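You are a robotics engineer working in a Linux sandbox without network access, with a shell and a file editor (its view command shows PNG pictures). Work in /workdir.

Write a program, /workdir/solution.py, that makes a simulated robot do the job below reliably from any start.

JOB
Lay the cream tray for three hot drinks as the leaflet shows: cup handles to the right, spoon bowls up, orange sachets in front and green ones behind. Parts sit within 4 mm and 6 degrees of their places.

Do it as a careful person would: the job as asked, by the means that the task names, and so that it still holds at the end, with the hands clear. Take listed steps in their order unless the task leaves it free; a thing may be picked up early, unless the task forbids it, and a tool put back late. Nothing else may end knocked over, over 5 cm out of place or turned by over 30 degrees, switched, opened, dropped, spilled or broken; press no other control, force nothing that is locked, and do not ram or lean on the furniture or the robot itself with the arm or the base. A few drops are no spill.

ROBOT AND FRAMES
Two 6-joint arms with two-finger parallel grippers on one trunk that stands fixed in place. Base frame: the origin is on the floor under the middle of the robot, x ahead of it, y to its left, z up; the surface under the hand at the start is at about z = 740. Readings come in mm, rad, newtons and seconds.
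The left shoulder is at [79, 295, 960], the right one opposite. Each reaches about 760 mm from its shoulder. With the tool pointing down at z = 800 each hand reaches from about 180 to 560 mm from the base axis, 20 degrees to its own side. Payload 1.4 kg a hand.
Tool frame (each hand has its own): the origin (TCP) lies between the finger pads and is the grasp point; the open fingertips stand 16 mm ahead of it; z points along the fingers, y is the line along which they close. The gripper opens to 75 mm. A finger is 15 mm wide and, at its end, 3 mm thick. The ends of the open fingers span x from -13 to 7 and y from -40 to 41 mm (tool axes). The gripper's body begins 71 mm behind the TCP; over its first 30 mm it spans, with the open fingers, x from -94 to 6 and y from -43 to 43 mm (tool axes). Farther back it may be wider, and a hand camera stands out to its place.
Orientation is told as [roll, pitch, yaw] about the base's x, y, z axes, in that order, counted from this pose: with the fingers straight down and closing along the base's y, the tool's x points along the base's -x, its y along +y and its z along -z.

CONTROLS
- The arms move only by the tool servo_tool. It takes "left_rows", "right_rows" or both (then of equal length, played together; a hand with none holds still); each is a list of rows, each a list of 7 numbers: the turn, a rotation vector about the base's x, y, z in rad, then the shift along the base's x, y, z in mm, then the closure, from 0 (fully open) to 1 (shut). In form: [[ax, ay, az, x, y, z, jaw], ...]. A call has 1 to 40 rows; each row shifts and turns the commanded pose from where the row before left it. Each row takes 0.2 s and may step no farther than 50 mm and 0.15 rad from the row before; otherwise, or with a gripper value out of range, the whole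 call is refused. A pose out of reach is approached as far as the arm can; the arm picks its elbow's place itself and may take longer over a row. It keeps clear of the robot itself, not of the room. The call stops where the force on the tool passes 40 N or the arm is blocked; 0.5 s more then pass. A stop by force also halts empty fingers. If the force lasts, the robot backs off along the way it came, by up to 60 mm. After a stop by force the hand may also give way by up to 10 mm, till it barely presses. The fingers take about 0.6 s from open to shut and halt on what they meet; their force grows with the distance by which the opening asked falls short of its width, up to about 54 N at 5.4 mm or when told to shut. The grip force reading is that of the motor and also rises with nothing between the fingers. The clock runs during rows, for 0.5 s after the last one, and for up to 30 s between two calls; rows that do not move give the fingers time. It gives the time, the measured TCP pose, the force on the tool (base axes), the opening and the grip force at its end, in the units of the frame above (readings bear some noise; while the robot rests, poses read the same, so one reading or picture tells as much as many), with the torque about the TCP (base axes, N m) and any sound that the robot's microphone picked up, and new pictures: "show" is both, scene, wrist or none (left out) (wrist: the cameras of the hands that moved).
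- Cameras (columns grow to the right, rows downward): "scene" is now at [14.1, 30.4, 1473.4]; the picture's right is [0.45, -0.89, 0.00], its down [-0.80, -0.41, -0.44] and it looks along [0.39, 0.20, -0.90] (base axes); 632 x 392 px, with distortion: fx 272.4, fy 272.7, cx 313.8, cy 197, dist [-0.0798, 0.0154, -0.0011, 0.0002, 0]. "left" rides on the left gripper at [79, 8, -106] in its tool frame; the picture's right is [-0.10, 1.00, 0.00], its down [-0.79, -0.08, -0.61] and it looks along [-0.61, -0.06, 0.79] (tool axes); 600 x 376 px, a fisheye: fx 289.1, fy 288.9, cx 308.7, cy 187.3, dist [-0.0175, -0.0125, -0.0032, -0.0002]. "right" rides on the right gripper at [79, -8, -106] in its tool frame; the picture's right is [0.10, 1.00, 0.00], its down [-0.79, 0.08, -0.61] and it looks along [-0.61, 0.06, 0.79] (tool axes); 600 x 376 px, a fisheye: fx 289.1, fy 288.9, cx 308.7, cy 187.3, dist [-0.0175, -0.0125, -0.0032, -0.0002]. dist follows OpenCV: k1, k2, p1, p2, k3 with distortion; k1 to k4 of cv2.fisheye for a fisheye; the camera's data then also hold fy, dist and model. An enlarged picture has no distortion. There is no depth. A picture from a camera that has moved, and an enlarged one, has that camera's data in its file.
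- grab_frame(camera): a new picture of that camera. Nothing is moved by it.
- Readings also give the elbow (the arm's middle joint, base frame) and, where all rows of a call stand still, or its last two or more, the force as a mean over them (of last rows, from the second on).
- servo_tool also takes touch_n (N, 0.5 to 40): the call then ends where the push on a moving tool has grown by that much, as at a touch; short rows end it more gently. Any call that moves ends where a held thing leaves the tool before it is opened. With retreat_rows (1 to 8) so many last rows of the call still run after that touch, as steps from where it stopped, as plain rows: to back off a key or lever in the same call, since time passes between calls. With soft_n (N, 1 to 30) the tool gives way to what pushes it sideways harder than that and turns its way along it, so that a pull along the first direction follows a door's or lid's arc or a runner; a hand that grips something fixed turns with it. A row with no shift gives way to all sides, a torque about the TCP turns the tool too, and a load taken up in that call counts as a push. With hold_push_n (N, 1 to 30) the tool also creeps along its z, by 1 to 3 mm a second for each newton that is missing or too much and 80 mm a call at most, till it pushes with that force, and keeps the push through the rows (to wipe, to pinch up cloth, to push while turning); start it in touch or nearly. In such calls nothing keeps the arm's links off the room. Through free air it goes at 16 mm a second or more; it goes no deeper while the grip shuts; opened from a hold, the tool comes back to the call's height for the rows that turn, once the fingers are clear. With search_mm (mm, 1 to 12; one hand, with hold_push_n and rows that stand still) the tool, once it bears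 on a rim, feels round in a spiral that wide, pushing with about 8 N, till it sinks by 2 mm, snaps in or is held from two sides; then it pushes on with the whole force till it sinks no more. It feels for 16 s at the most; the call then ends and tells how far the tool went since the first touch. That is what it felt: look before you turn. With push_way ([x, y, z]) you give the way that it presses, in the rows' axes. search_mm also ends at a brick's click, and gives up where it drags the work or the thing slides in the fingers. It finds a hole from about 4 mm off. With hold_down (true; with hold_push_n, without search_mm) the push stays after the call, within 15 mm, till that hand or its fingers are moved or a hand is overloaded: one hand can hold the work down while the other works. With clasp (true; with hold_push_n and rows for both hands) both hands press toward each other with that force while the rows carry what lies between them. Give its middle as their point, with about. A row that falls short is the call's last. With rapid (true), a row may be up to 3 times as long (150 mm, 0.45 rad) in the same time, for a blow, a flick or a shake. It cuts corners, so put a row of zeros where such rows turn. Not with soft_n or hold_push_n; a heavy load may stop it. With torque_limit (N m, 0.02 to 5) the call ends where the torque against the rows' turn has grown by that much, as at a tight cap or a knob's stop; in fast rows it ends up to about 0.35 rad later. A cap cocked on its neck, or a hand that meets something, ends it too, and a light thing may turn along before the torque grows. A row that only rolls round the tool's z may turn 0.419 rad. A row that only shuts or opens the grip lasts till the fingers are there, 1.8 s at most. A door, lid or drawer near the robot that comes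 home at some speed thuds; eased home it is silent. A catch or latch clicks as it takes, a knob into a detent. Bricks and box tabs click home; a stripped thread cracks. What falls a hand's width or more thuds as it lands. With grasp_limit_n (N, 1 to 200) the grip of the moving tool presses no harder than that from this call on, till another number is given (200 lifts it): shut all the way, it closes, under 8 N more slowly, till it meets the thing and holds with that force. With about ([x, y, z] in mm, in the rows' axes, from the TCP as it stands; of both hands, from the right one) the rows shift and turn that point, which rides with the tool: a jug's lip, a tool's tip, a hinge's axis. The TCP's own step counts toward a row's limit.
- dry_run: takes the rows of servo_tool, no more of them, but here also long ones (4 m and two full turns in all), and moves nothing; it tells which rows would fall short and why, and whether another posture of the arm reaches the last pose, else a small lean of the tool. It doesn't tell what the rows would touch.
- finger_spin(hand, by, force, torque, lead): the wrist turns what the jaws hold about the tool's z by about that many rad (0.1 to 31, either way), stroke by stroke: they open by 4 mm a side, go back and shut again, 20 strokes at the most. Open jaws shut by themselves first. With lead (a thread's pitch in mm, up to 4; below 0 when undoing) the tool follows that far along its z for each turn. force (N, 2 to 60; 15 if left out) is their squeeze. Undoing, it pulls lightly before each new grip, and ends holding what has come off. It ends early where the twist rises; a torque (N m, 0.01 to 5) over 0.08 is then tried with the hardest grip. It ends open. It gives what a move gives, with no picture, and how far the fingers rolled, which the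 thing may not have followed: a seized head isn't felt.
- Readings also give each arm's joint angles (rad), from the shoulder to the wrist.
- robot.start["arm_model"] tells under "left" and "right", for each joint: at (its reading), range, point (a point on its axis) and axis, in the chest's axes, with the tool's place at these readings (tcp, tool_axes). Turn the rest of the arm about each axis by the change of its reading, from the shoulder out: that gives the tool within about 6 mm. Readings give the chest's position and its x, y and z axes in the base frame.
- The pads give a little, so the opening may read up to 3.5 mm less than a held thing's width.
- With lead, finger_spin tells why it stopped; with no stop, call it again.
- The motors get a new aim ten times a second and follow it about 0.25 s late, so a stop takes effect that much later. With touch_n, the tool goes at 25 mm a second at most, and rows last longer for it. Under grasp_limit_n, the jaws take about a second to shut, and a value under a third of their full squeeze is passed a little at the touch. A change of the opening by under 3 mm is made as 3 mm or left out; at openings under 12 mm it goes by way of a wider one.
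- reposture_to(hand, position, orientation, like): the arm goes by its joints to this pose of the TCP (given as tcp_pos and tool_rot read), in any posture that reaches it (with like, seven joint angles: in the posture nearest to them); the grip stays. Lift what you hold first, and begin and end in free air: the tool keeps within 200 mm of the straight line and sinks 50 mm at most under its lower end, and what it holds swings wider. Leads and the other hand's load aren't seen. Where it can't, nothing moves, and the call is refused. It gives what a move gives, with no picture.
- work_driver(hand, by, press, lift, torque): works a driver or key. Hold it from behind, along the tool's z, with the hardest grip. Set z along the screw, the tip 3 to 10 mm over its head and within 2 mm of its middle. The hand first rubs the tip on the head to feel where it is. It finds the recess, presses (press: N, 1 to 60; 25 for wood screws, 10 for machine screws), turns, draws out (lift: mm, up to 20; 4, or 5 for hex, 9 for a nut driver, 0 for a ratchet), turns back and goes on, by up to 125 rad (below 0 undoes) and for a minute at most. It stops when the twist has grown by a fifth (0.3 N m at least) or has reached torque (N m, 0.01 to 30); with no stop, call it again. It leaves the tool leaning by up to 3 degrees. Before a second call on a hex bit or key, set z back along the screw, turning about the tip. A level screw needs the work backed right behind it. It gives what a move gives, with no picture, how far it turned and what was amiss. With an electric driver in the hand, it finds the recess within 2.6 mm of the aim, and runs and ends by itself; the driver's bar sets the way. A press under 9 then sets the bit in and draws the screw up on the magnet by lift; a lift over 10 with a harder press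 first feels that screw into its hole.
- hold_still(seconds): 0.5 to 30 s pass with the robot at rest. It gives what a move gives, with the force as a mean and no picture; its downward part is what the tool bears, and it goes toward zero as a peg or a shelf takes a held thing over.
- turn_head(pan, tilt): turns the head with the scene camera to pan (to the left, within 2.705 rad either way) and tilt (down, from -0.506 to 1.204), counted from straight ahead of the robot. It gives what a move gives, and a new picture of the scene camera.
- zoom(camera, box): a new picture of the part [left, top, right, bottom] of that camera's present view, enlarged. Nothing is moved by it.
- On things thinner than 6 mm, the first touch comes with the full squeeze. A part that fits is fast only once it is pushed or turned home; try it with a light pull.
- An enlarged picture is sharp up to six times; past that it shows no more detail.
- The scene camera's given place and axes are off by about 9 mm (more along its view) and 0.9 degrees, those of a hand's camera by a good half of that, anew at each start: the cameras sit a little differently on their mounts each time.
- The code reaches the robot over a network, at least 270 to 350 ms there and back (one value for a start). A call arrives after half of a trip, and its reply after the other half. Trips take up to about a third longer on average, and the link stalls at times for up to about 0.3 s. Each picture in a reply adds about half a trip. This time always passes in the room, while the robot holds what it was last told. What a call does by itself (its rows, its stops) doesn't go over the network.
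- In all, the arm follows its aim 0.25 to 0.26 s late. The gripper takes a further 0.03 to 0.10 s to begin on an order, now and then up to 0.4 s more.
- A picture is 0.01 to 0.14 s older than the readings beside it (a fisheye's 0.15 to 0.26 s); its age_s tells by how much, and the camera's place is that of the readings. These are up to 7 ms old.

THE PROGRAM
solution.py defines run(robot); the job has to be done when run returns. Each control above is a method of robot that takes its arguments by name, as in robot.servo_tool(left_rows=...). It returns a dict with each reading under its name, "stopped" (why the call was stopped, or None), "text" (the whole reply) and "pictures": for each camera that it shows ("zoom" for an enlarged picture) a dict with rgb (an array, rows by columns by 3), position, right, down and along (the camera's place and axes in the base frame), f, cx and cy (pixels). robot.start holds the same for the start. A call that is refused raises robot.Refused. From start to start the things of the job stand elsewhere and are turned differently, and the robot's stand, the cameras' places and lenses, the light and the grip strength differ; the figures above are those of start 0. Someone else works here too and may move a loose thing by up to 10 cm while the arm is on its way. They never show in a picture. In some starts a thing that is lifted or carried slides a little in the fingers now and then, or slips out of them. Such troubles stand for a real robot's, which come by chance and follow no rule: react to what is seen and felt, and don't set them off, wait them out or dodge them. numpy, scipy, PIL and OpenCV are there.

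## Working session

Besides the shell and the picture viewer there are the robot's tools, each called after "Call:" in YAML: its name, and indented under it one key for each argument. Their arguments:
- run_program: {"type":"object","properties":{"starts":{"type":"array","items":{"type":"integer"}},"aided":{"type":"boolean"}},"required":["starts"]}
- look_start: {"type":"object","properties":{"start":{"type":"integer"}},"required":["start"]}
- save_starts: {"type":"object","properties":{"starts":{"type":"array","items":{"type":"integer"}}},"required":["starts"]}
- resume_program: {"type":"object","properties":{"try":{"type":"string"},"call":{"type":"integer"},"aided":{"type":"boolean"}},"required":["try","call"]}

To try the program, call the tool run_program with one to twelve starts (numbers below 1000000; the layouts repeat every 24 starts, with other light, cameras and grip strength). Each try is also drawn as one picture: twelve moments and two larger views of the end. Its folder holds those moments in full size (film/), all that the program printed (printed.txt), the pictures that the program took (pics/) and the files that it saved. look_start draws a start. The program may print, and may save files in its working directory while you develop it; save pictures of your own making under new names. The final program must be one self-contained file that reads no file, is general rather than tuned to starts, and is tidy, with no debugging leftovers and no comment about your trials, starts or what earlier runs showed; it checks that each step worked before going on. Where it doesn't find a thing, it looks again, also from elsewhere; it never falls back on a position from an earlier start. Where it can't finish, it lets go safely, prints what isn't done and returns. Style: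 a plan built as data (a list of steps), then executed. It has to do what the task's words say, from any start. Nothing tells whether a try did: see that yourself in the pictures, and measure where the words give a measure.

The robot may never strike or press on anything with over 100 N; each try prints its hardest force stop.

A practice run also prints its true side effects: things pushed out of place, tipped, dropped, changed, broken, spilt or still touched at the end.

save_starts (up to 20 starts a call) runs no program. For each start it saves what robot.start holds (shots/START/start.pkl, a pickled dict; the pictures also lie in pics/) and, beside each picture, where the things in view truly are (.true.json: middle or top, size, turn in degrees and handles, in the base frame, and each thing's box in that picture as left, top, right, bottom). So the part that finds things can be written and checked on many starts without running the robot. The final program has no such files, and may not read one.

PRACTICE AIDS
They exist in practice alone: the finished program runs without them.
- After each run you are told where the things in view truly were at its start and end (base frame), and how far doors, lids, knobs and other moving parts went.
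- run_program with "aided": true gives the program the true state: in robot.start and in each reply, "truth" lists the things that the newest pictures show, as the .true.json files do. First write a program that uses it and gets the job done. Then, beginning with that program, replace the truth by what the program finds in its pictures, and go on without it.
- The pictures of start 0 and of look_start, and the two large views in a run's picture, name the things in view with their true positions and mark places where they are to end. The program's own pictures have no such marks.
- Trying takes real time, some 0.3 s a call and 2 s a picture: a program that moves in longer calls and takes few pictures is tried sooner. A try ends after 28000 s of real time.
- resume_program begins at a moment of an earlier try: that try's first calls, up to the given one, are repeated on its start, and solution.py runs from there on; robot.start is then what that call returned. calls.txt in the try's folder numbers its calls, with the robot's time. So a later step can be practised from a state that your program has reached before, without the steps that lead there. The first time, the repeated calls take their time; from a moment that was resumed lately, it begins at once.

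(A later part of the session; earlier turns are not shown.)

Call:
run_program:
  starts: [0,13,6]

```text
start 0: the program ran to its end; ended at 235 s after 116 calls; force stops 0; side effects: dt sachet is still touched; picture: runs/017_start0/film.png
truly, at the start (base frame, mm): cream guest tray middle [420.0, 270.0, 768.0], turned -90.0 degrees; red saucer middle [387.0, 739.0, 757.0], turned -95.0 degrees; red cup middle [366.0, 5.0, 775.0], turned 60.0 degrees; green saucer middle [498.0, 553.0, 759.0], turned 105.0 degrees; green cup middle [266.0, -118.0, 775.0], turned -15.0 degrees; blue saucer middle [265.0, 555.0, 759.0], turned -90.0 degrees; blue cup middle [267.0, 0.0, 775.0], turned 10.0 degrees; small mesh holder middle [594.0, 785.0, 776.0], turned 174.0 degrees; little spoon middle [443.0, -162.0, 814.0], turned -90.0 degrees; little spoon middle [485.0, -162.0, 814.0], turned -90.0 degrees; little spoon middle [527.0, -162.0, 814.0], turned -90.0 degrees; green sachet middle [498.0, -77.0, 794.0], turned -90.0 degrees; green sachet middle [471.0, -7.0, 794.0], turned -90.0 degrees; purple sachet middle [525.0, -7.0, 794.0], turned -90.0 degrees; purple sachet middle [471.0, -77.0, 794.0], turned -90.0 degrees; orange sachet middle [525.0, -77.0, 794.0], turned -90.0 degrees
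truly, at the end (base frame, mm): cream guest tray middle [421.0, 272.0, 768.0], turned -90.0 degrees; red saucer middle [387.0, 740.0, 757.0], turned -95.0 degrees; red cup middle [366.0, 5.0, 775.0], turned 60.0 degrees; green saucer middle [498.0, 553.0, 759.0], turned 105.0 degrees; green cup middle [267.0, -118.0, 775.0], turned -15.0 degrees; blue saucer middle [265.0, 555.0, 759.0], turned -90.0 degrees; blue cup middle [267.0, 0.0, 775.0], turned 10.0 degrees; small mesh holder middle [594.0, 785.0, 776.0], turned 174.0 degrees; little spoon middle [444.0, -162.0, 814.0], turned -90.0 degrees; little spoon middle [486.0, -162.0, 814.0], turned -90.0 degrees; little spoon middle [528.0, -162.0, 814.0], turned -90.0 degrees; green sachet middle [495.0, -76.0, 794.0], turned -91.0 degrees; green sachet middle [521.0, 250.0, 809.0], turned -86.0 degrees; purple sachet middle [523.0, -6.0, 794.0], turned -91.0 degrees; purple sachet middle [468.0, -75.0, 794.0], turned -91.0 degrees; orange sachet middle [523.0, -76.0, 794.0], turned -91.0 degrees
.91
L008 cam[1.7 0.8 0.3 -0.1 -0.2 -0.3] tray 0.94/531
fingers [ 0.0 -0.0 -0.1  0.0 -0.0 -0.0] 0.9
L009 cam[0.5 -0.2 0.5 -0.1 -0.2 -0.1] tray 0.94/535
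left [ -0.1  -0.3  -0.2  -1.8   0.4  -2.9 -20.8 -10.1   2.4   0.1  -0.1   0.1  -1.5   0.3  -0.8   0.3  -0.1  -0.4] [0.6 0.6 0.7 0.6 0.3 0.3 1.6 1.5 2.5 0.2 0.4 0.6 0.1 0.4 0.2 0.1 0.1 0.1]
right [  0.8  -0.1  -0.7  -0.8   0.9  -1.0  -9.3 -10.3  -0.7  -0.3  -0.1   0.5   7.6   2.8  -2.9   0.3  -0.0  -0.2] [0.7 0.8 0.7 0.6 0.5 0.5 3.8 2.7 3.3 0.5 0.5 0.7 0.2 0.4 0.4 0.1 0.1 0.2]
===== green sachet 24
route green sachet 1.7 left True
L010 cam[-0.3 -0.2 0.2 -0.0 -0.1 0.0] gsac 0.82/38 [0.4 0.1 0.0 -0.1 -0.0 -1.7] tray 1.00/10
L011 cam[0.1 0.5 -0.5 0.1 0.1 0.0] gsac 0.66/38 [0.2 0.0 0.0 -0.0 0.1 -0.2] tray 1.00/12
  approach [-0.2 -1.0  1.9 -0.1  0.5 -0.2]
L012! cam[-0.7 -0.6 0.5 0.0 -0.1 -0.0] gsac 0.70/37 [-0.4 5.4 -0.6 -2.2 1.2 5.8] tray 1.00/14
  at [-0.4 -0.1 -0.0 -2.1  2.1  6.0] [ 1.2 -0.9 -1.0]
  width 5.7
L013! cam[1.0 0.3 0.1 0.1 -0.1 0.1] gsac 0.64/56 [-0.1 0.0 -0.1 -0.4 -0.1 0.1] tray 0.90/9
  put cost 0.26
L014! cam[-0.3 0.4 -0.0 0.2 0.0 0.0] gsac 0.63/121 [-10.8 -1.2 -1.8 1.5 1.2 3.0] tray 0.96/829
  lower 92 [ 6.2  6.0 -1.7 -2.6 -1.8  2.4] [2.1 0.0 0.4]
L015! cam[0.2 -0.7 0.4 -0.0 -0.1 -0.0] gsac 0.76/113 [-1.9 -0.6 -2.5 -0.2 0.4 0.6] tray 0.94/860
  lower 40.4 [ 0.4  0.9 -3.2 -0.5  0.5  0.3] [-0.6  0.2  1.5]
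  at rim [ 0.2  0.0  0.5 -0.4  0.4  0.1]
L016 cam[-0.2 -0.6 1.2 -0.0 -0.0 -0.0] gsac 0.66/35 [0.1 -0.1 -0.1 0.0 -0.1 0.6] tray 0.94/332
  lower 0 [-0.6  0.9 -4.0  0.3  1.0  0.6] [-2.6  0.1 13.3]
L017 cam[-0.3 0.5 -0.3 0.1 -0.0 0.1] gsac 0.82/105 [0.0 -0.1 -0.2 0.2 -0.6 0.4] tray 0.95/861
  lower 40.4 [ 1.0 -0.5  0.0  0.6 -0.6 -0.2] [-1.3 -0.2  1.3]
  at rim [-0.3  0.4 -0.1  0.6 -0.7 -0.4]
L018! cam[-0.3 -1.0 1.4 -0.1 0.2 0.1] gsac 0.87/39 [1.2 -0.3 0.6 1.0 1.1 -2.5] tray 0.35/347
Traceback (most recent call last):
  File "solution.py", line 1986, in run
    job.carry_out(step)
    ~~~~~~~~~~~~~^^^^^^
  File "solution.py", line 1938, in carry_out
    hands.put(move.arm, move.goal)
    ~~~~~~~~~^^^^^^^^^^^^^^^^^^^^^
  File "solution.py", line 1825, in put
    watch(0, False)
    ~~~~~^^^^^^^^^^
  File "solution.py", line 1808, in watch
    self.watch(arm, near=thing.middle, both=both)
    ~~~~~~~~~~^^^^^^^^^^^^^^^^^^^^^^^^^^^^^^^^^^^
  File "solution.py", line 1753, in watch
    raise Trouble(f"the {missed[0].name} is not where it should be")
<run_path>.Trouble: the tray is not where it should be

start 13: the program ran to its end; ended at 329 s after 151 calls; force stops 0; side effects: none; picture: runs/017_start13/film.png
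truly, at the start (base frame, mm): cream guest tray middle [470.0, 120.0, 768.0], turned -90.0 degrees; red saucer middle [410.0, 515.0, 759.0], turned -90.0 degrees; red cup middle [416.0, -145.0, 775.0], turned 60.0 degrees; green saucer middle [715.0, 419.0, 750.0], turned 171.0 degrees; green cup middle [317.0, -268.0, 775.0], turned -15.0 degrees; blue saucer middle [315.0, 405.0, 759.0], turned -90.0 degrees; blue cup middle [317.0, -150.0, 775.0], turned 10.0 degrees; small mesh holder middle [533.0, 592.0, 783.0], turned 5.0 degrees; little spoon middle [494.0, -312.0, 814.0], turned -90.0 degrees; little spoon middle [536.0, -312.0, 814.0], turned -90.0 degrees; little spoon middle [578.0, -312.0, 814.0], turned -90.0 degrees; green sachet middle [548.0, -227.0, 794.0], turned -90.0 degrees; green sachet middle [521.0, -157.0, 794.0], turned -90.0 degrees; purple sachet middle [575.0, -157.0, 794.0], turned -90.0 degrees; purple sachet middle [521.0, -227.0, 794.0], turned -90.0 degrees; orange sachet middle [575.0, -227.0, 794.0], turned -90.0 degrees
truly, at the end (base frame, mm): cream guest tray middle [470.0, 120.0, 768.0], turned -90.0 degrees; red saucer middle [410.0, 515.0, 759.0], turned -90.0 degrees; red cup middle [416.0, -145.0, 775.0], turned 60.0 degrees; green saucer middle [715.0, 419.0, 750.0], turned 171.0 degrees; green cup middle [317.0, -268.0, 775.0], turned -15.0 degrees; blue saucer middle [315.0, 405.0, 759.0], turned -90.0 degrees; blue cup middle [317.0, -150.0, 775.0], turned 10.0 degrees; small mesh holder middle [533.0, 592.0, 783.0], turned 5.0 degrees; little spoon middle [494.0, -312.0, 814.0], turned -90.0 degrees; little spoon middle [536.0, -312.0, 814.0], turned -90.0 degrees; little spoon middle [578.0, -312.0, 814.0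], turned -90.0 degrees; green sachet middle [548.0, -225.0, 794.0], turned -90.0 degrees; green sachet middle [566.0, 106.0, 795.0], turned -90.0 degrees; purple sachet middle [574.0, -156.0, 794.0], turned -91.0 degrees; purple sachet middle [513.0, 106.0, 795.0], turned -91.0 degrees; orange sachet middle [574.0, -225.0, 794.0], turned -90.0 degrees
0.4 0.2 0.2 0.0 -0.0 -0.0] gsac 0.63/38 [-0.0 0.0 0.0 -0.1 0.0 0.5] tray 1.00/26
  at [ 0.4 -0.0  1.3  0.4  1.5  1.7] [-3.0  2.0  0.8]
  width 5.2
L013 cam[1.6 0.3 -0.1 0.0 -0.2 0.3] gsac 0.69/59 [-0.1 -0.0 -0.1 -0.0 -0.1 0.1] tray 0.00/0
  put cost 4.55
L014 cam[-0.7 -0.0 0.3 0.1 0.2 -0.1] gsac 0.84/129 [-1.2 0.0 1.0 -0.2 0.2 -0.2] tray 0.98/744
  lower 92 [ 1.1 -0.5  5.3 -1.2 -1.0 -0.7] [ 2.6 -0.3 -0.4]
L015 cam[-0.1 -0.6 0.6 0.0 -0.0 -0.1] gsac 0.87/127 [-0.7 -0.0 0.6 -0.2 0.4 0.0] tray 0.97/829
  lower 40.4 [-0.2  0.8 -1.8 -0.3  0.3 -0.2] [0.3 0.1 0.6]
  at rim [ 0.4  0.1 -0.0 -0.3  0.2 -0.1]
L016 cam[-0.7 0.4 0.9 -0.1 0.0 -0.0] gsac 0.77/31 [0.1 -0.1 -0.0 0.0 0.1 0.2] tray 0.79/210
  lower 0 [ 1.0  2.7 -0.6  1.1  1.9  0.2] [0.5 0.4 3.6]
L017! cam[-0.9 -0.5 -0.4 0.0 0.0 -0.0] gsac 0.97/89 [3.8 1.1 3.6 0.5 -2.4 -0.3] tray 0.97/887
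  placed (3.656333098978905, 3.221321579642556)
===== purple sachet 30
route purple sachet 18.3 right False
L018! cam[2.8 -1.8 -1.1 -0.1 0.2 0.2] psac 0.51/37 [0.1 0.0 -0.0 0.0 -0.4 0.1] tray 0.83/372
L019! cam[0.4 -0.3 0.2 -0.0 -0.0 0.0] psac 0.58/36 [0.1 -0.0 -0.0 0.0 0.1 0.1] tray 0.82/337
  approach [-0.1 -0.0  3.0  0.0  0.1 -0.0]
L020! cam[0.1 0.2 0.6 0.1 0.0 0.1] psac 0.58/36 [0.1 -0.1 -0.1 -0.0 3.7 0.3] tray 0.77/159
  at [ 0.6 -0.5  0.3 -0.2  5.0  0.1] [-3.4  0.3  0.1]
  width 5.2
L021 cam[-1.3 0.8 -0.3 0.0 0.0 -0.1] psac 0.74/50 [-0.4 0.0 -0.4 0.1 -0.1 -0.2] tray 0.90/359
  put cost 2.68
L022 cam[0.0 0.7 0.1 -0.0 0.0 -0.0] psac 0.81/114 [-0.3 -0.2 -1.2 0.2 0.2 -0.1] tray 0.98/824
  lower 92 [ 2.0  1.9 -2.8  0.3 -0.1 -0.6] [-0.6  0.3  0.1]
L023 cam[-0.1 0.2 0.1 -0.1 -0.0 -0.0] psac 0.85/105 [0.1 -0.1 -0.5 0.1 0.0 0.0] tray 0.98/833
  lower 40.6 [ 0.2  0.9  1.0  0.1 -0.1  0.4] [ 0.1 -0.3  1.7]
  at rim [ 0.6  0.2 -0.1  0.2 -0.2  0.4]
L024 cam[0.9 -0.7 0.2 0.1 -0.0 -0.1] psac 0.91/22 [0.3 0.1 0.1 0.0 -0.2 0.3] tray 0.91/323
  lower 0 [-1.1 -0.6 -0.0 -0.4  1.0  1.3] [2.9 2.0 5.0]
L025 cam[0.2 -0.3 -0.9 -0.1 -0.0 -0.1] psac 0.66/87 [-0.5 -0.4 -1.5 -0.2 -0.4 2.3] tray 0.96/883
  placed (1.240714523608644, 1.6904761823462517)
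Traceback (most recent call last):
  File "solution.py", line 1986, in run
    job.carry_out(step)
    ~~~~~~~~~~~~~^^^^^^
  File "solution.py", line 1936, in carry_out
    move = self.next_move(step, place)
  File "solution.py", line 1929, in next_move
    raise Trouble(f"there is no way to bring the {step.name} to its place")
<run_path>.Trouble: there is no way to bring the purple sachet to its place

start 6: the program ran to its end; ended at 296 s after 149 calls; force stops 0; side effects: dt sachet is still touched; picture: runs/017_start6/film.png
truly, at the start (base frame, mm): cream guest tray middle [420.0, 170.0, 768.0], turned -90.0 degrees; red saucer middle [245.0, 668.0, 752.0], turned 2.0 degrees; red cup middle [366.0, -95.0, 775.0], turned 60.0 degrees; green saucer middle [485.0, 460.0, 759.0], turned -90.0 degrees; green cup middle [267.0, -218.0, 775.0], turned -15.0 degrees; blue saucer middle [265.0, 455.0, 759.0], turned -90.0 degrees; blue cup middle [267.0, -100.0, 775.0], turned 10.0 degrees; small mesh holder middle [654.0, 546.0, 776.0], turned -131.0 degrees; little spoon middle [444.0, -262.0, 814.0], turned -90.0 degrees; little spoon middle [486.0, -262.0, 814.0], turned -90.0 degrees; little spoon middle [528.0, -262.0, 814.0], turned -90.0 degrees; green sachet middle [498.0, -177.0, 794.0], turned -90.0 degrees; green sachet middle [471.0, -107.0, 794.0], turned -90.0 degrees; purple sachet middle [525.0, -107.0, 794.0], turned -90.0 degrees; purple sachet middle [471.0, -177.0, 794.0], turned -90.0 degrees; orange sachet middle [525.0, -177.0, 794.0], turned -90.0 degrees
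truly, at the end (base frame, mm): cream guest tray middle [420.0, 170.0, 768.0], turned -90.0 degrees; red saucer middle [245.0, 669.0, 752.0], turned 2.0 degrees; red cup middle [366.0, -95.0, 775.0], turned 60.0 degrees; green saucer middle [485.0, 460.0, 759.0], turned -90.0 degrees; green cup middle [267.0, -218.0, 775.0], turned -15.0 degrees; blue saucer middle [265.0, 455.0, 759.0], turned -90.0 degrees; blue cup middle [267.0, -100.0, 775.0], turned 10.0 degrees; small mesh holder middle [654.0, 546.0, 776.0], turned -131.0 degrees; little spoon middle [444.0, -262.0, 814.0], turned -90.0 degrees; little spoon middle [486.0, -262.0, 814.0], turned -90.0 degrees; little spoon middle [528.0, -262.0, 814.0], turned -90.0 degrees; green sachet middle [486.0, -179.0, 794.0], turned -94.0 degrees; green sachet middle [518.0, 160.0, 837.0], turned -90.0 degrees; purple sachet middle [518.0, -111.0, 794.0], turned -95.0 degrees; purple sachet middle [458.0, -177.0, 794.0], turned -95.0 degrees; orange sachet middle [512.0, -180.0, 794.0], turned -94.0 degrees
-0.1  0.3  2.8  0.2 -1.0  0.8  3.6 -0.2 -0.2 -0.5  0.3  0.9 -1.0 -1.2  0.2  0.1  0.2] [0.6 0.6 0.7 0.5 0.3 0.3 1.6 1.5 2.5 0.3 0.4 0.6 0.1 0.3 0.2 0.1 0.1 0.1]
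right [ 0.5  0.1 -0.3  0.6 -0.9  0.2 -1.2  3.1 -0.7 -0.5 -1.0  0.3 -2.2  2.4 -2.6 -0.4 -0.1  0.1] [0.7 0.8 0.7 0.4 0.4 0.4 2.8 2.4 2.5 0.4 0.4 0.6 0.2 0.4 0.3 0.1 0.1 0.1]
===== green sachet 26
route green sachet 3.9 left True
L011! cam[0.3 0.6 -0.5 0.2 0.0 -0.0] gsac 0.66/38 [-1.3 -0.3 0.1 0.3 -1.0 -5.0] tray 1.00/13
L012! cam[1.0 0.5 -0.0 0.0 -0.1 0.0] gsac 0.71/38 [0.9 -1.3 0.2 0.6 1.8 -2.0] tray 1.00/15
  approach [ 0.9 -0.4 -0.5  1.4  2.3 -1.7]
L013! cam[-1.6 0.4 0.0 0.1 -0.0 -0.1] gsac 0.67/30 [-5.3 0.5 0.2 -0.7 -3.2 -5.0] tray 1.00/19
  at [ 1.6 -2.4  2.2 -0.0 -1.0 -6.4] [ 3.2 -2.8 -1.2]
  width 5.3
L014! cam[2.7 0.8 0.7 0.0 -0.2 0.0] gsac 0.87/46 [1.0 -1.6 -1.2 1.8 0.2 2.7] tray 0.80/8
  put cost 0.79
L015! cam[-0.6 0.3 0.2 0.2 0.1 0.1] gsac 0.76/131 [-2.2 0.3 -2.4 -0.0 -0.2 -1.9] tray 0.95/838
  lower 92 [ 4.6 -2.7  0.6 -0.2 -2.0 -2.1] [2.7 0.1 0.1]
L016 cam[0.2 -0.1 0.5 0.0 -0.0 -0.0] gsac 0.74/124 [-0.4 0.2 0.0 -0.1 -0.2 0.1] tray 0.94/880
  lower 40.4 [-0.6  1.3 -0.4  0.2  0.3  0.2] [-1.3  0.6  1.2]
  at rim [-0.3  0.5  0.4  0.3  0.3  0.3]
L017! cam[-0.7 -0.7 1.2 0.1 0.1 -0.0] gsac 0.65/40 [0.4 -0.6 -0.5 0.5 0.3 -1.2] tray 0.88/367
  lower 0 [ 1.8  1.2 -5.7  1.4  0.2 -0.4] [-1.5  0.4  5.1]
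L018 cam[0.0 0.5 0.1 0.1 -0.0 0.0] gsac 0.71/125 [-0.1 -0.1 -0.1 0.2 1.7 -0.4] tray 0.94/873
  lower 40.4 [-1.7 -1.9 -1.1 -1.7  0.1  0.1] [-0.3 -0.3  0.3]
  at rim [-0.2  0.2 -0.7 -1.7  0.2  0.3]
L019! cam[-0.6 0.5 0.7 0.0 0.1 0.1] gsac 0.50/38 [-0.2 -0.3 -0.6 0.8 0.6 -1.0] tray 0.87/364
  lower 0 [ 1.6 -0.4 -5.6 -2.0 -0.6 -0.6] [-0.3  2.1  8.6]
L020 cam[0.3 -0.3 0.2 0.0 -0.0 -0.0] gsac 0.77/126 [-0.8 -0.0 0.3 0.0 -0.7 -0.3] tray 0.94/870
  lower 40.4 [-3.2  3.3 -2.8  1.5  1.8  0.7] [ 0.4 -0.2  2.1]
  at rim [-0.9 -0.3 -0.4  1.2  0.3  0.3]
L021! cam[-0.5 -0.4 0.7 -0.0 0.0 0.0] gsac 0.61/36 [-0.1 -0.4 -0.7 1.1 0.3 -0.6] tray 0.85/368
  lower 0 [ 1.6  1.2 -6.3  1.3 -0.7  0.2] [-1.5  0.5  6.4]
Traceback (most recent call last):
  File "solution.py", line 1986, in run
    job.carry_out(step)
    ~~~~~~~~~~~~~^^^^^^
  File "solution.py", line 1938, in carry_out
    hands.put(move.arm, move.goal)
    ~~~~~~~~~^^^^^^^^^^^^^^^^^^^^^
  File "solution.py", line 1830, in put
    raise Trouble(f"the {thing.name} does not go down into its place")
<run_path>.Trouble: the green sachet does not go down into its place
```

```bash
cd /workdir; cat dev/crop.py; ls runs/017_start6 | head -50; python3 - <<'E'
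import cv2,numpy as np
ims=[cv2.imread(f'/workdir/runs/017_start6/look{n}.jpg') for n in ('011a','012a','013a','014a')]
cv2.imwrite('/workdir/m.png',np.vstack([np.hstack(ims[:2]),np.hstack(ims[2:])]))
E
```

```text
import sys,cv2,numpy as np
d=sys.argv[1];cols=int(sys.argv[2]);x0,y0,x1,y1=map(int,sys.argv[3].split(','));s=float(sys.argv[4]);ims=[]
import glob
d=glob.glob(f'/workdir/runs/{d}*')[0] if '/' not in d else d
for n in sys.argv[5:]:
    im=cv2.imread(f'{d}/look{n if n[-1] in "abcd" else n+"a"}.jpg');im=im if n[-1]=='b' and x1-x0>700 else im[y0:y1,x0:x1]
    im=cv2.resize(im,None,fx=s,fy=s,interpolation=cv2.INTER_AREA if s<1 else cv2.INTER_CUBIC);cv2.putText(im,n,(4,16),0,.55,(0,255,0),1);ims.append(im)
H=max(i.shape[0] for i in ims);W=max(i.shape[1] for i in ims)
M=np.zeros((H*((len(ims)+cols-1)//cols),W*cols,3),np.uint8)
for k,i in enumerate(ims): M[k//cols*H:k//cols*H+i.shape[0],k%cols*W:k%cols*W+i.shape[1]]=i
cv2.imwrite('/workdir/m.png',M)
calls.txt
end.pkl
film
film.png
look001a.jpg
look002a.jpg
look003a.jpg
look004a.jpg
look005a.jpg
look006a.jpg
look007a.jpg
look008a.jpg
look009a.jpg
look010a.jpg
look011a.jpg
look012a.jpg
look013a.jpg
look014a.jpg
look015a.jpg
look015b.jpg
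look016a.jpg
look016b.jpg
look017a.jpg
look018a.jpg
look018b.jpg
look019a.jpg
look020a.jpg
look020b.jpg
look021a.jpg
pics
printed.txt
solution.py
survey.pkl
```

View /workdir/m.png

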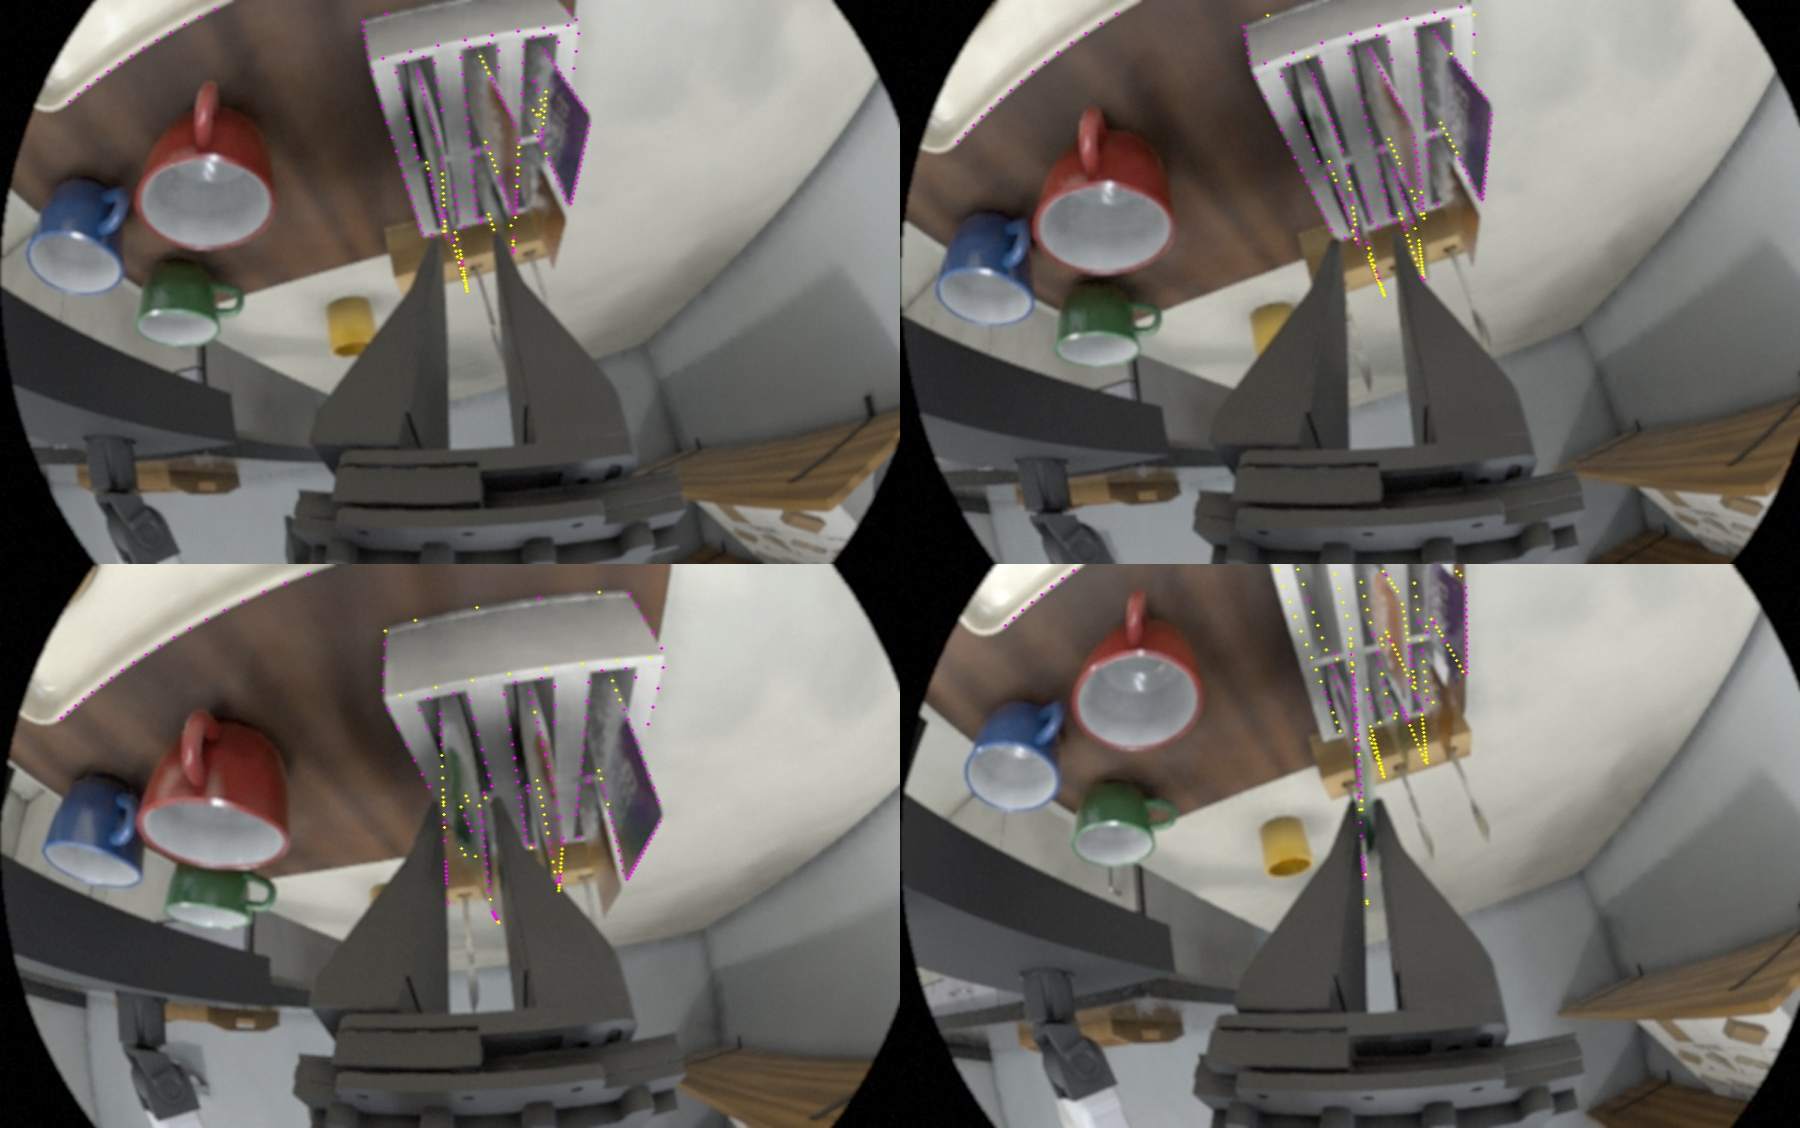

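```bash
cd /workdir; python3 - <<'E'
import cv2,numpy as np
ims=[cv2.imread(f'/workdir/runs/017_start6/look{n}.jpg') for n in ('015b','016b','015a','016a')]
print([i.shape for i in ims])
cv2.imwrite('/workdir/m.png',np.vstack([np.hstack(ims[:2])[100:700],np.hstack(ims[2:])]))
E
ls runs/017_start6/pics | tail -30; tail -42 runs/017_start6/calls.txt | cut -c1-200
```

```text
[(584, 948, 3), (584, 948, 3), (564, 900, 3), (564, 900, 3)]
069_left.json
069_left.png
071_left.json
071_left.png
082_left.json
082_left.png
097_left.json
097_left.png
099_zoom.json
099_zoom.png
100_left.json
100_left.png
106_zoom.json
106_zoom.png
107_left.json
107_left.png
122_left.json
122_left.png
134_zoom.json
134_zoom.png
135_left.json
135_left.png
147_left.json
147_left.png
158_zoom.json
158_zoom.png
159_left.json
159_left.png
177_left.json
177_left.png
108 227.3 s servo_tool
109 228.9 s servo_tool
110 230.5 s servo_tool
111 232.6 s servo_tool
112 234.6 s servo_tool
113 236.7 s servo_tool
114 238.7 s servo_tool
115 240.3 s servo_tool
116 241.8 s servo_tool
117 242.8 s servo_tool
118 245.4 s servo_tool
119 247.4 s servo_tool
120 249.1 s servo_tool
121 250.7 s servo_tool
122 252.3 s servo_tool
123 254.0 s servo_tool
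124 255.6 s servo_tool
125 257.3 s servo_tool
126 258.9 s servo_tool
127 259.2 s zoom
128 260.4 s servo_tool
129 262.7 s servo_tool
130 264.4 s servo_tool
131 265.8 s servo_tool
132 267.1 s servo_tool
133 268.3 s servo_tool
134 269.5 s servo_tool
135 270.8 s servo_tool
136 272.4 s servo_tool
137 274.1 s servo_tool
138 276.1 s servo_tool
139 278.1 s servo_tool
140 280.2 s servo_tool
141 282.2 s servo_tool
142 283.9 s servo_tool
143 285.3 s servo_tool
144 286.4 s servo_tool
145 289.0 s servo_tool
146 291.1 s servo_tool
147 292.7 s servo_tool
148 294.4 s servo_tool
149 296.0 s servo_toolTraceback (most recent call last):
  File "<stdin>", line 4, in <module>
    return _nx.concatenate(arrs, 0, dtype=dtype, casting=casting)
           ~~~~~~~~~~~~~~~^^^^^^^^^^^^^^^^^^^^^^^^^^^^^^^^^^^^^^^
ValueError: all the input array dimensions except for the concatenation axis must match exactly, but along dimension 1, the array at index 0 has size 1896 and the array at index 1 has size 1800
```

View /workdir/m.png

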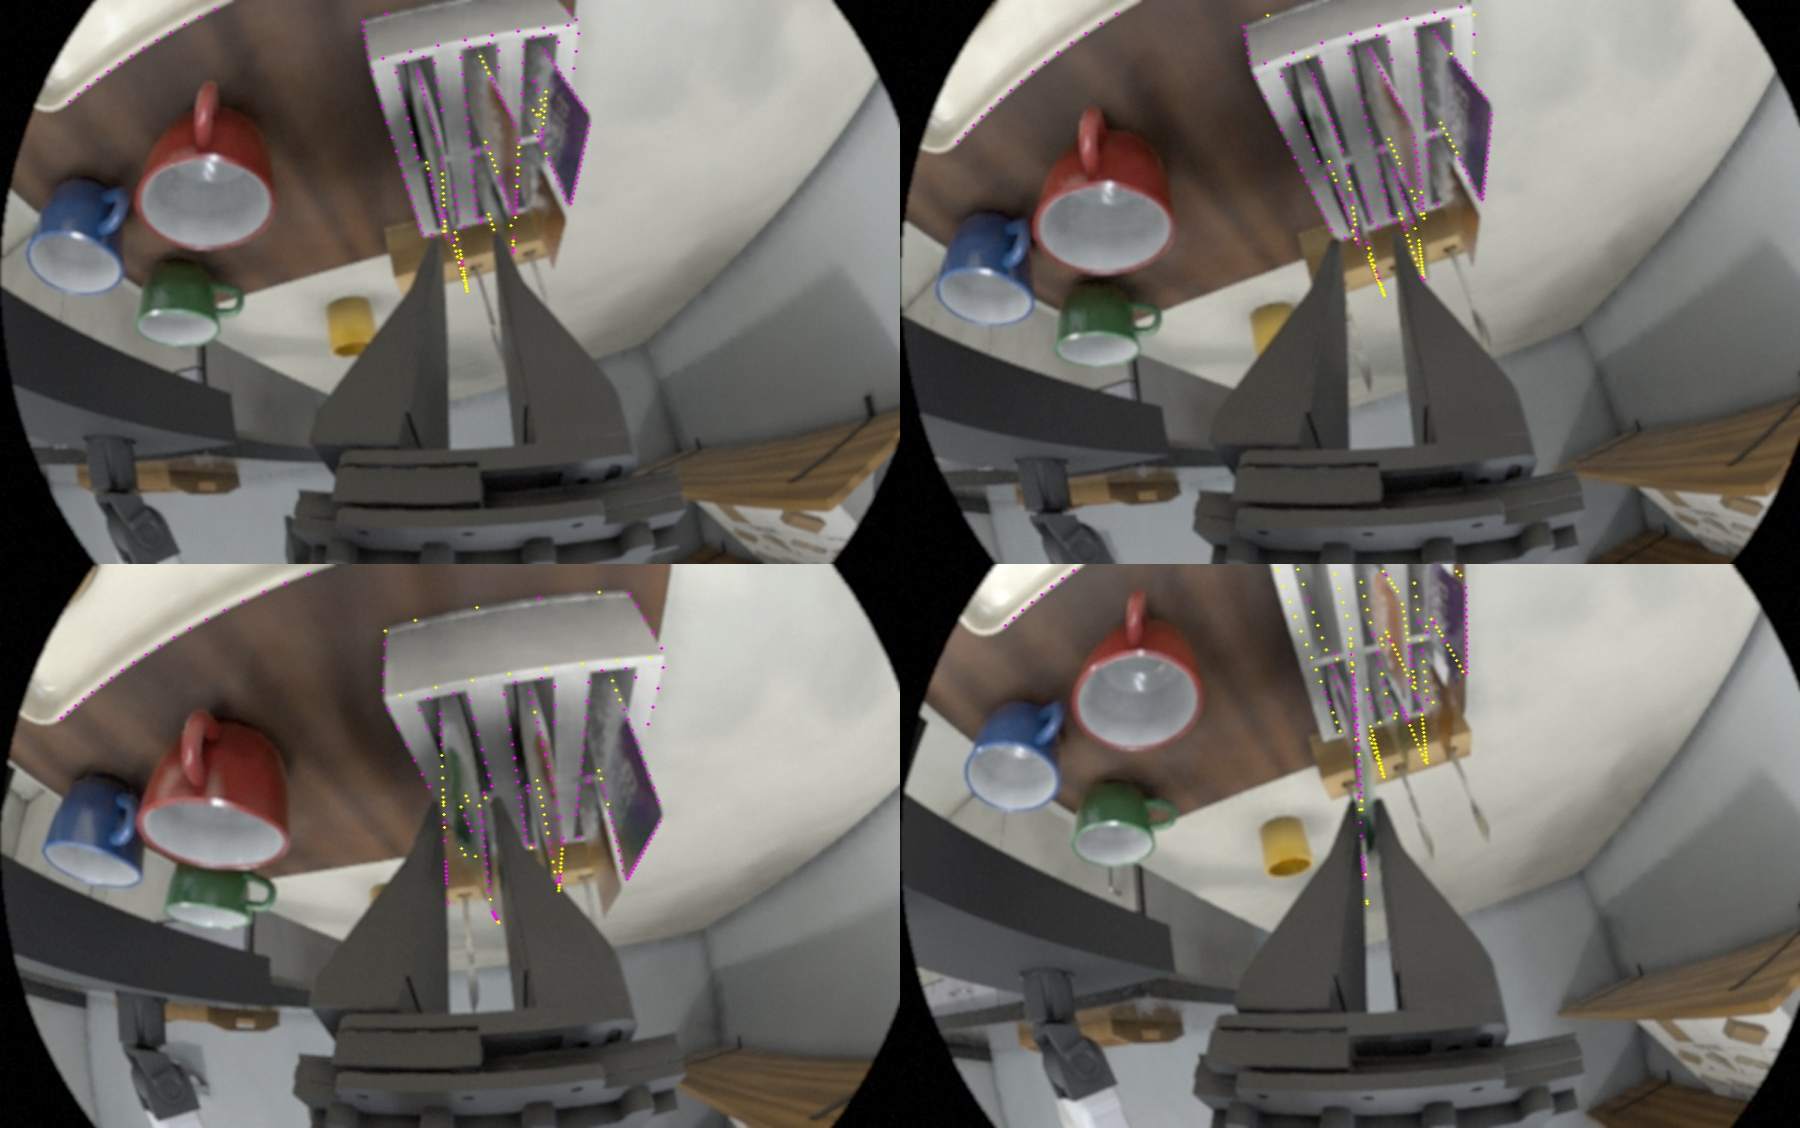

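```bash
cd /workdir; cat > dev/mm.py <<'E'
import sys,cv2,glob,numpy as np
# mm.py cols  run:name[:x0,y0,x1,y1[:scale]] ...
cols=int(sys.argv[1]);ims=[];run=box=None;s=1
for a in sys.argv[2:]:
    p=a.split(':')
    if p[0]: run=glob.glob(f'/workdir/runs/{p[0]}')[0]
    if len(p)>2: box=list(map(int,p[2].split(','))) if p[2] else None
    if len(p)>3: s=float(p[3])
    n=p[1];f=f'{run}/pics/{n}.png' if '_' in n else f'{run}/{n}' if '.' in n else f'{run}/look{n if n[-1] in "abcd" else n+"a"}.jpg'
    im=cv2.imread(f)
    if '_' in n: im=(255*(im/255.)**.75).astype(np.uint8)
    if box: im=im[box[1]:box[3],box[0]:box[2]]
    im=cv2.resize(im,None,fx=s,fy=s,interpolation=cv2.INTER_AREA if s<1 else cv2.INTER_CUBIC);cv2.putText(im,n,(4,16),0,.55,(0,255,0),1);ims.append(im)
H=max(i.shape[0] for i in ims);W=max(i.shape[1] for i in ims)
M=np.zeros((H*((len(ims)+cols-1)//cols),W*cols,3),np.uint8)
for k,i in enumerate(ims): M[k//cols*H:k//cols*H+i.shape[0],k%cols*W:k%cols*W+i.shape[1]]=i
cv2.imwrite('/workdir/m.png',M)
E
python3 dev/mm.py 3 017_start6:015b:300,110,650,460:1.5 :016b :018b :015a:280,0,630,350 :016a :017a
```

```text
(no output)
```

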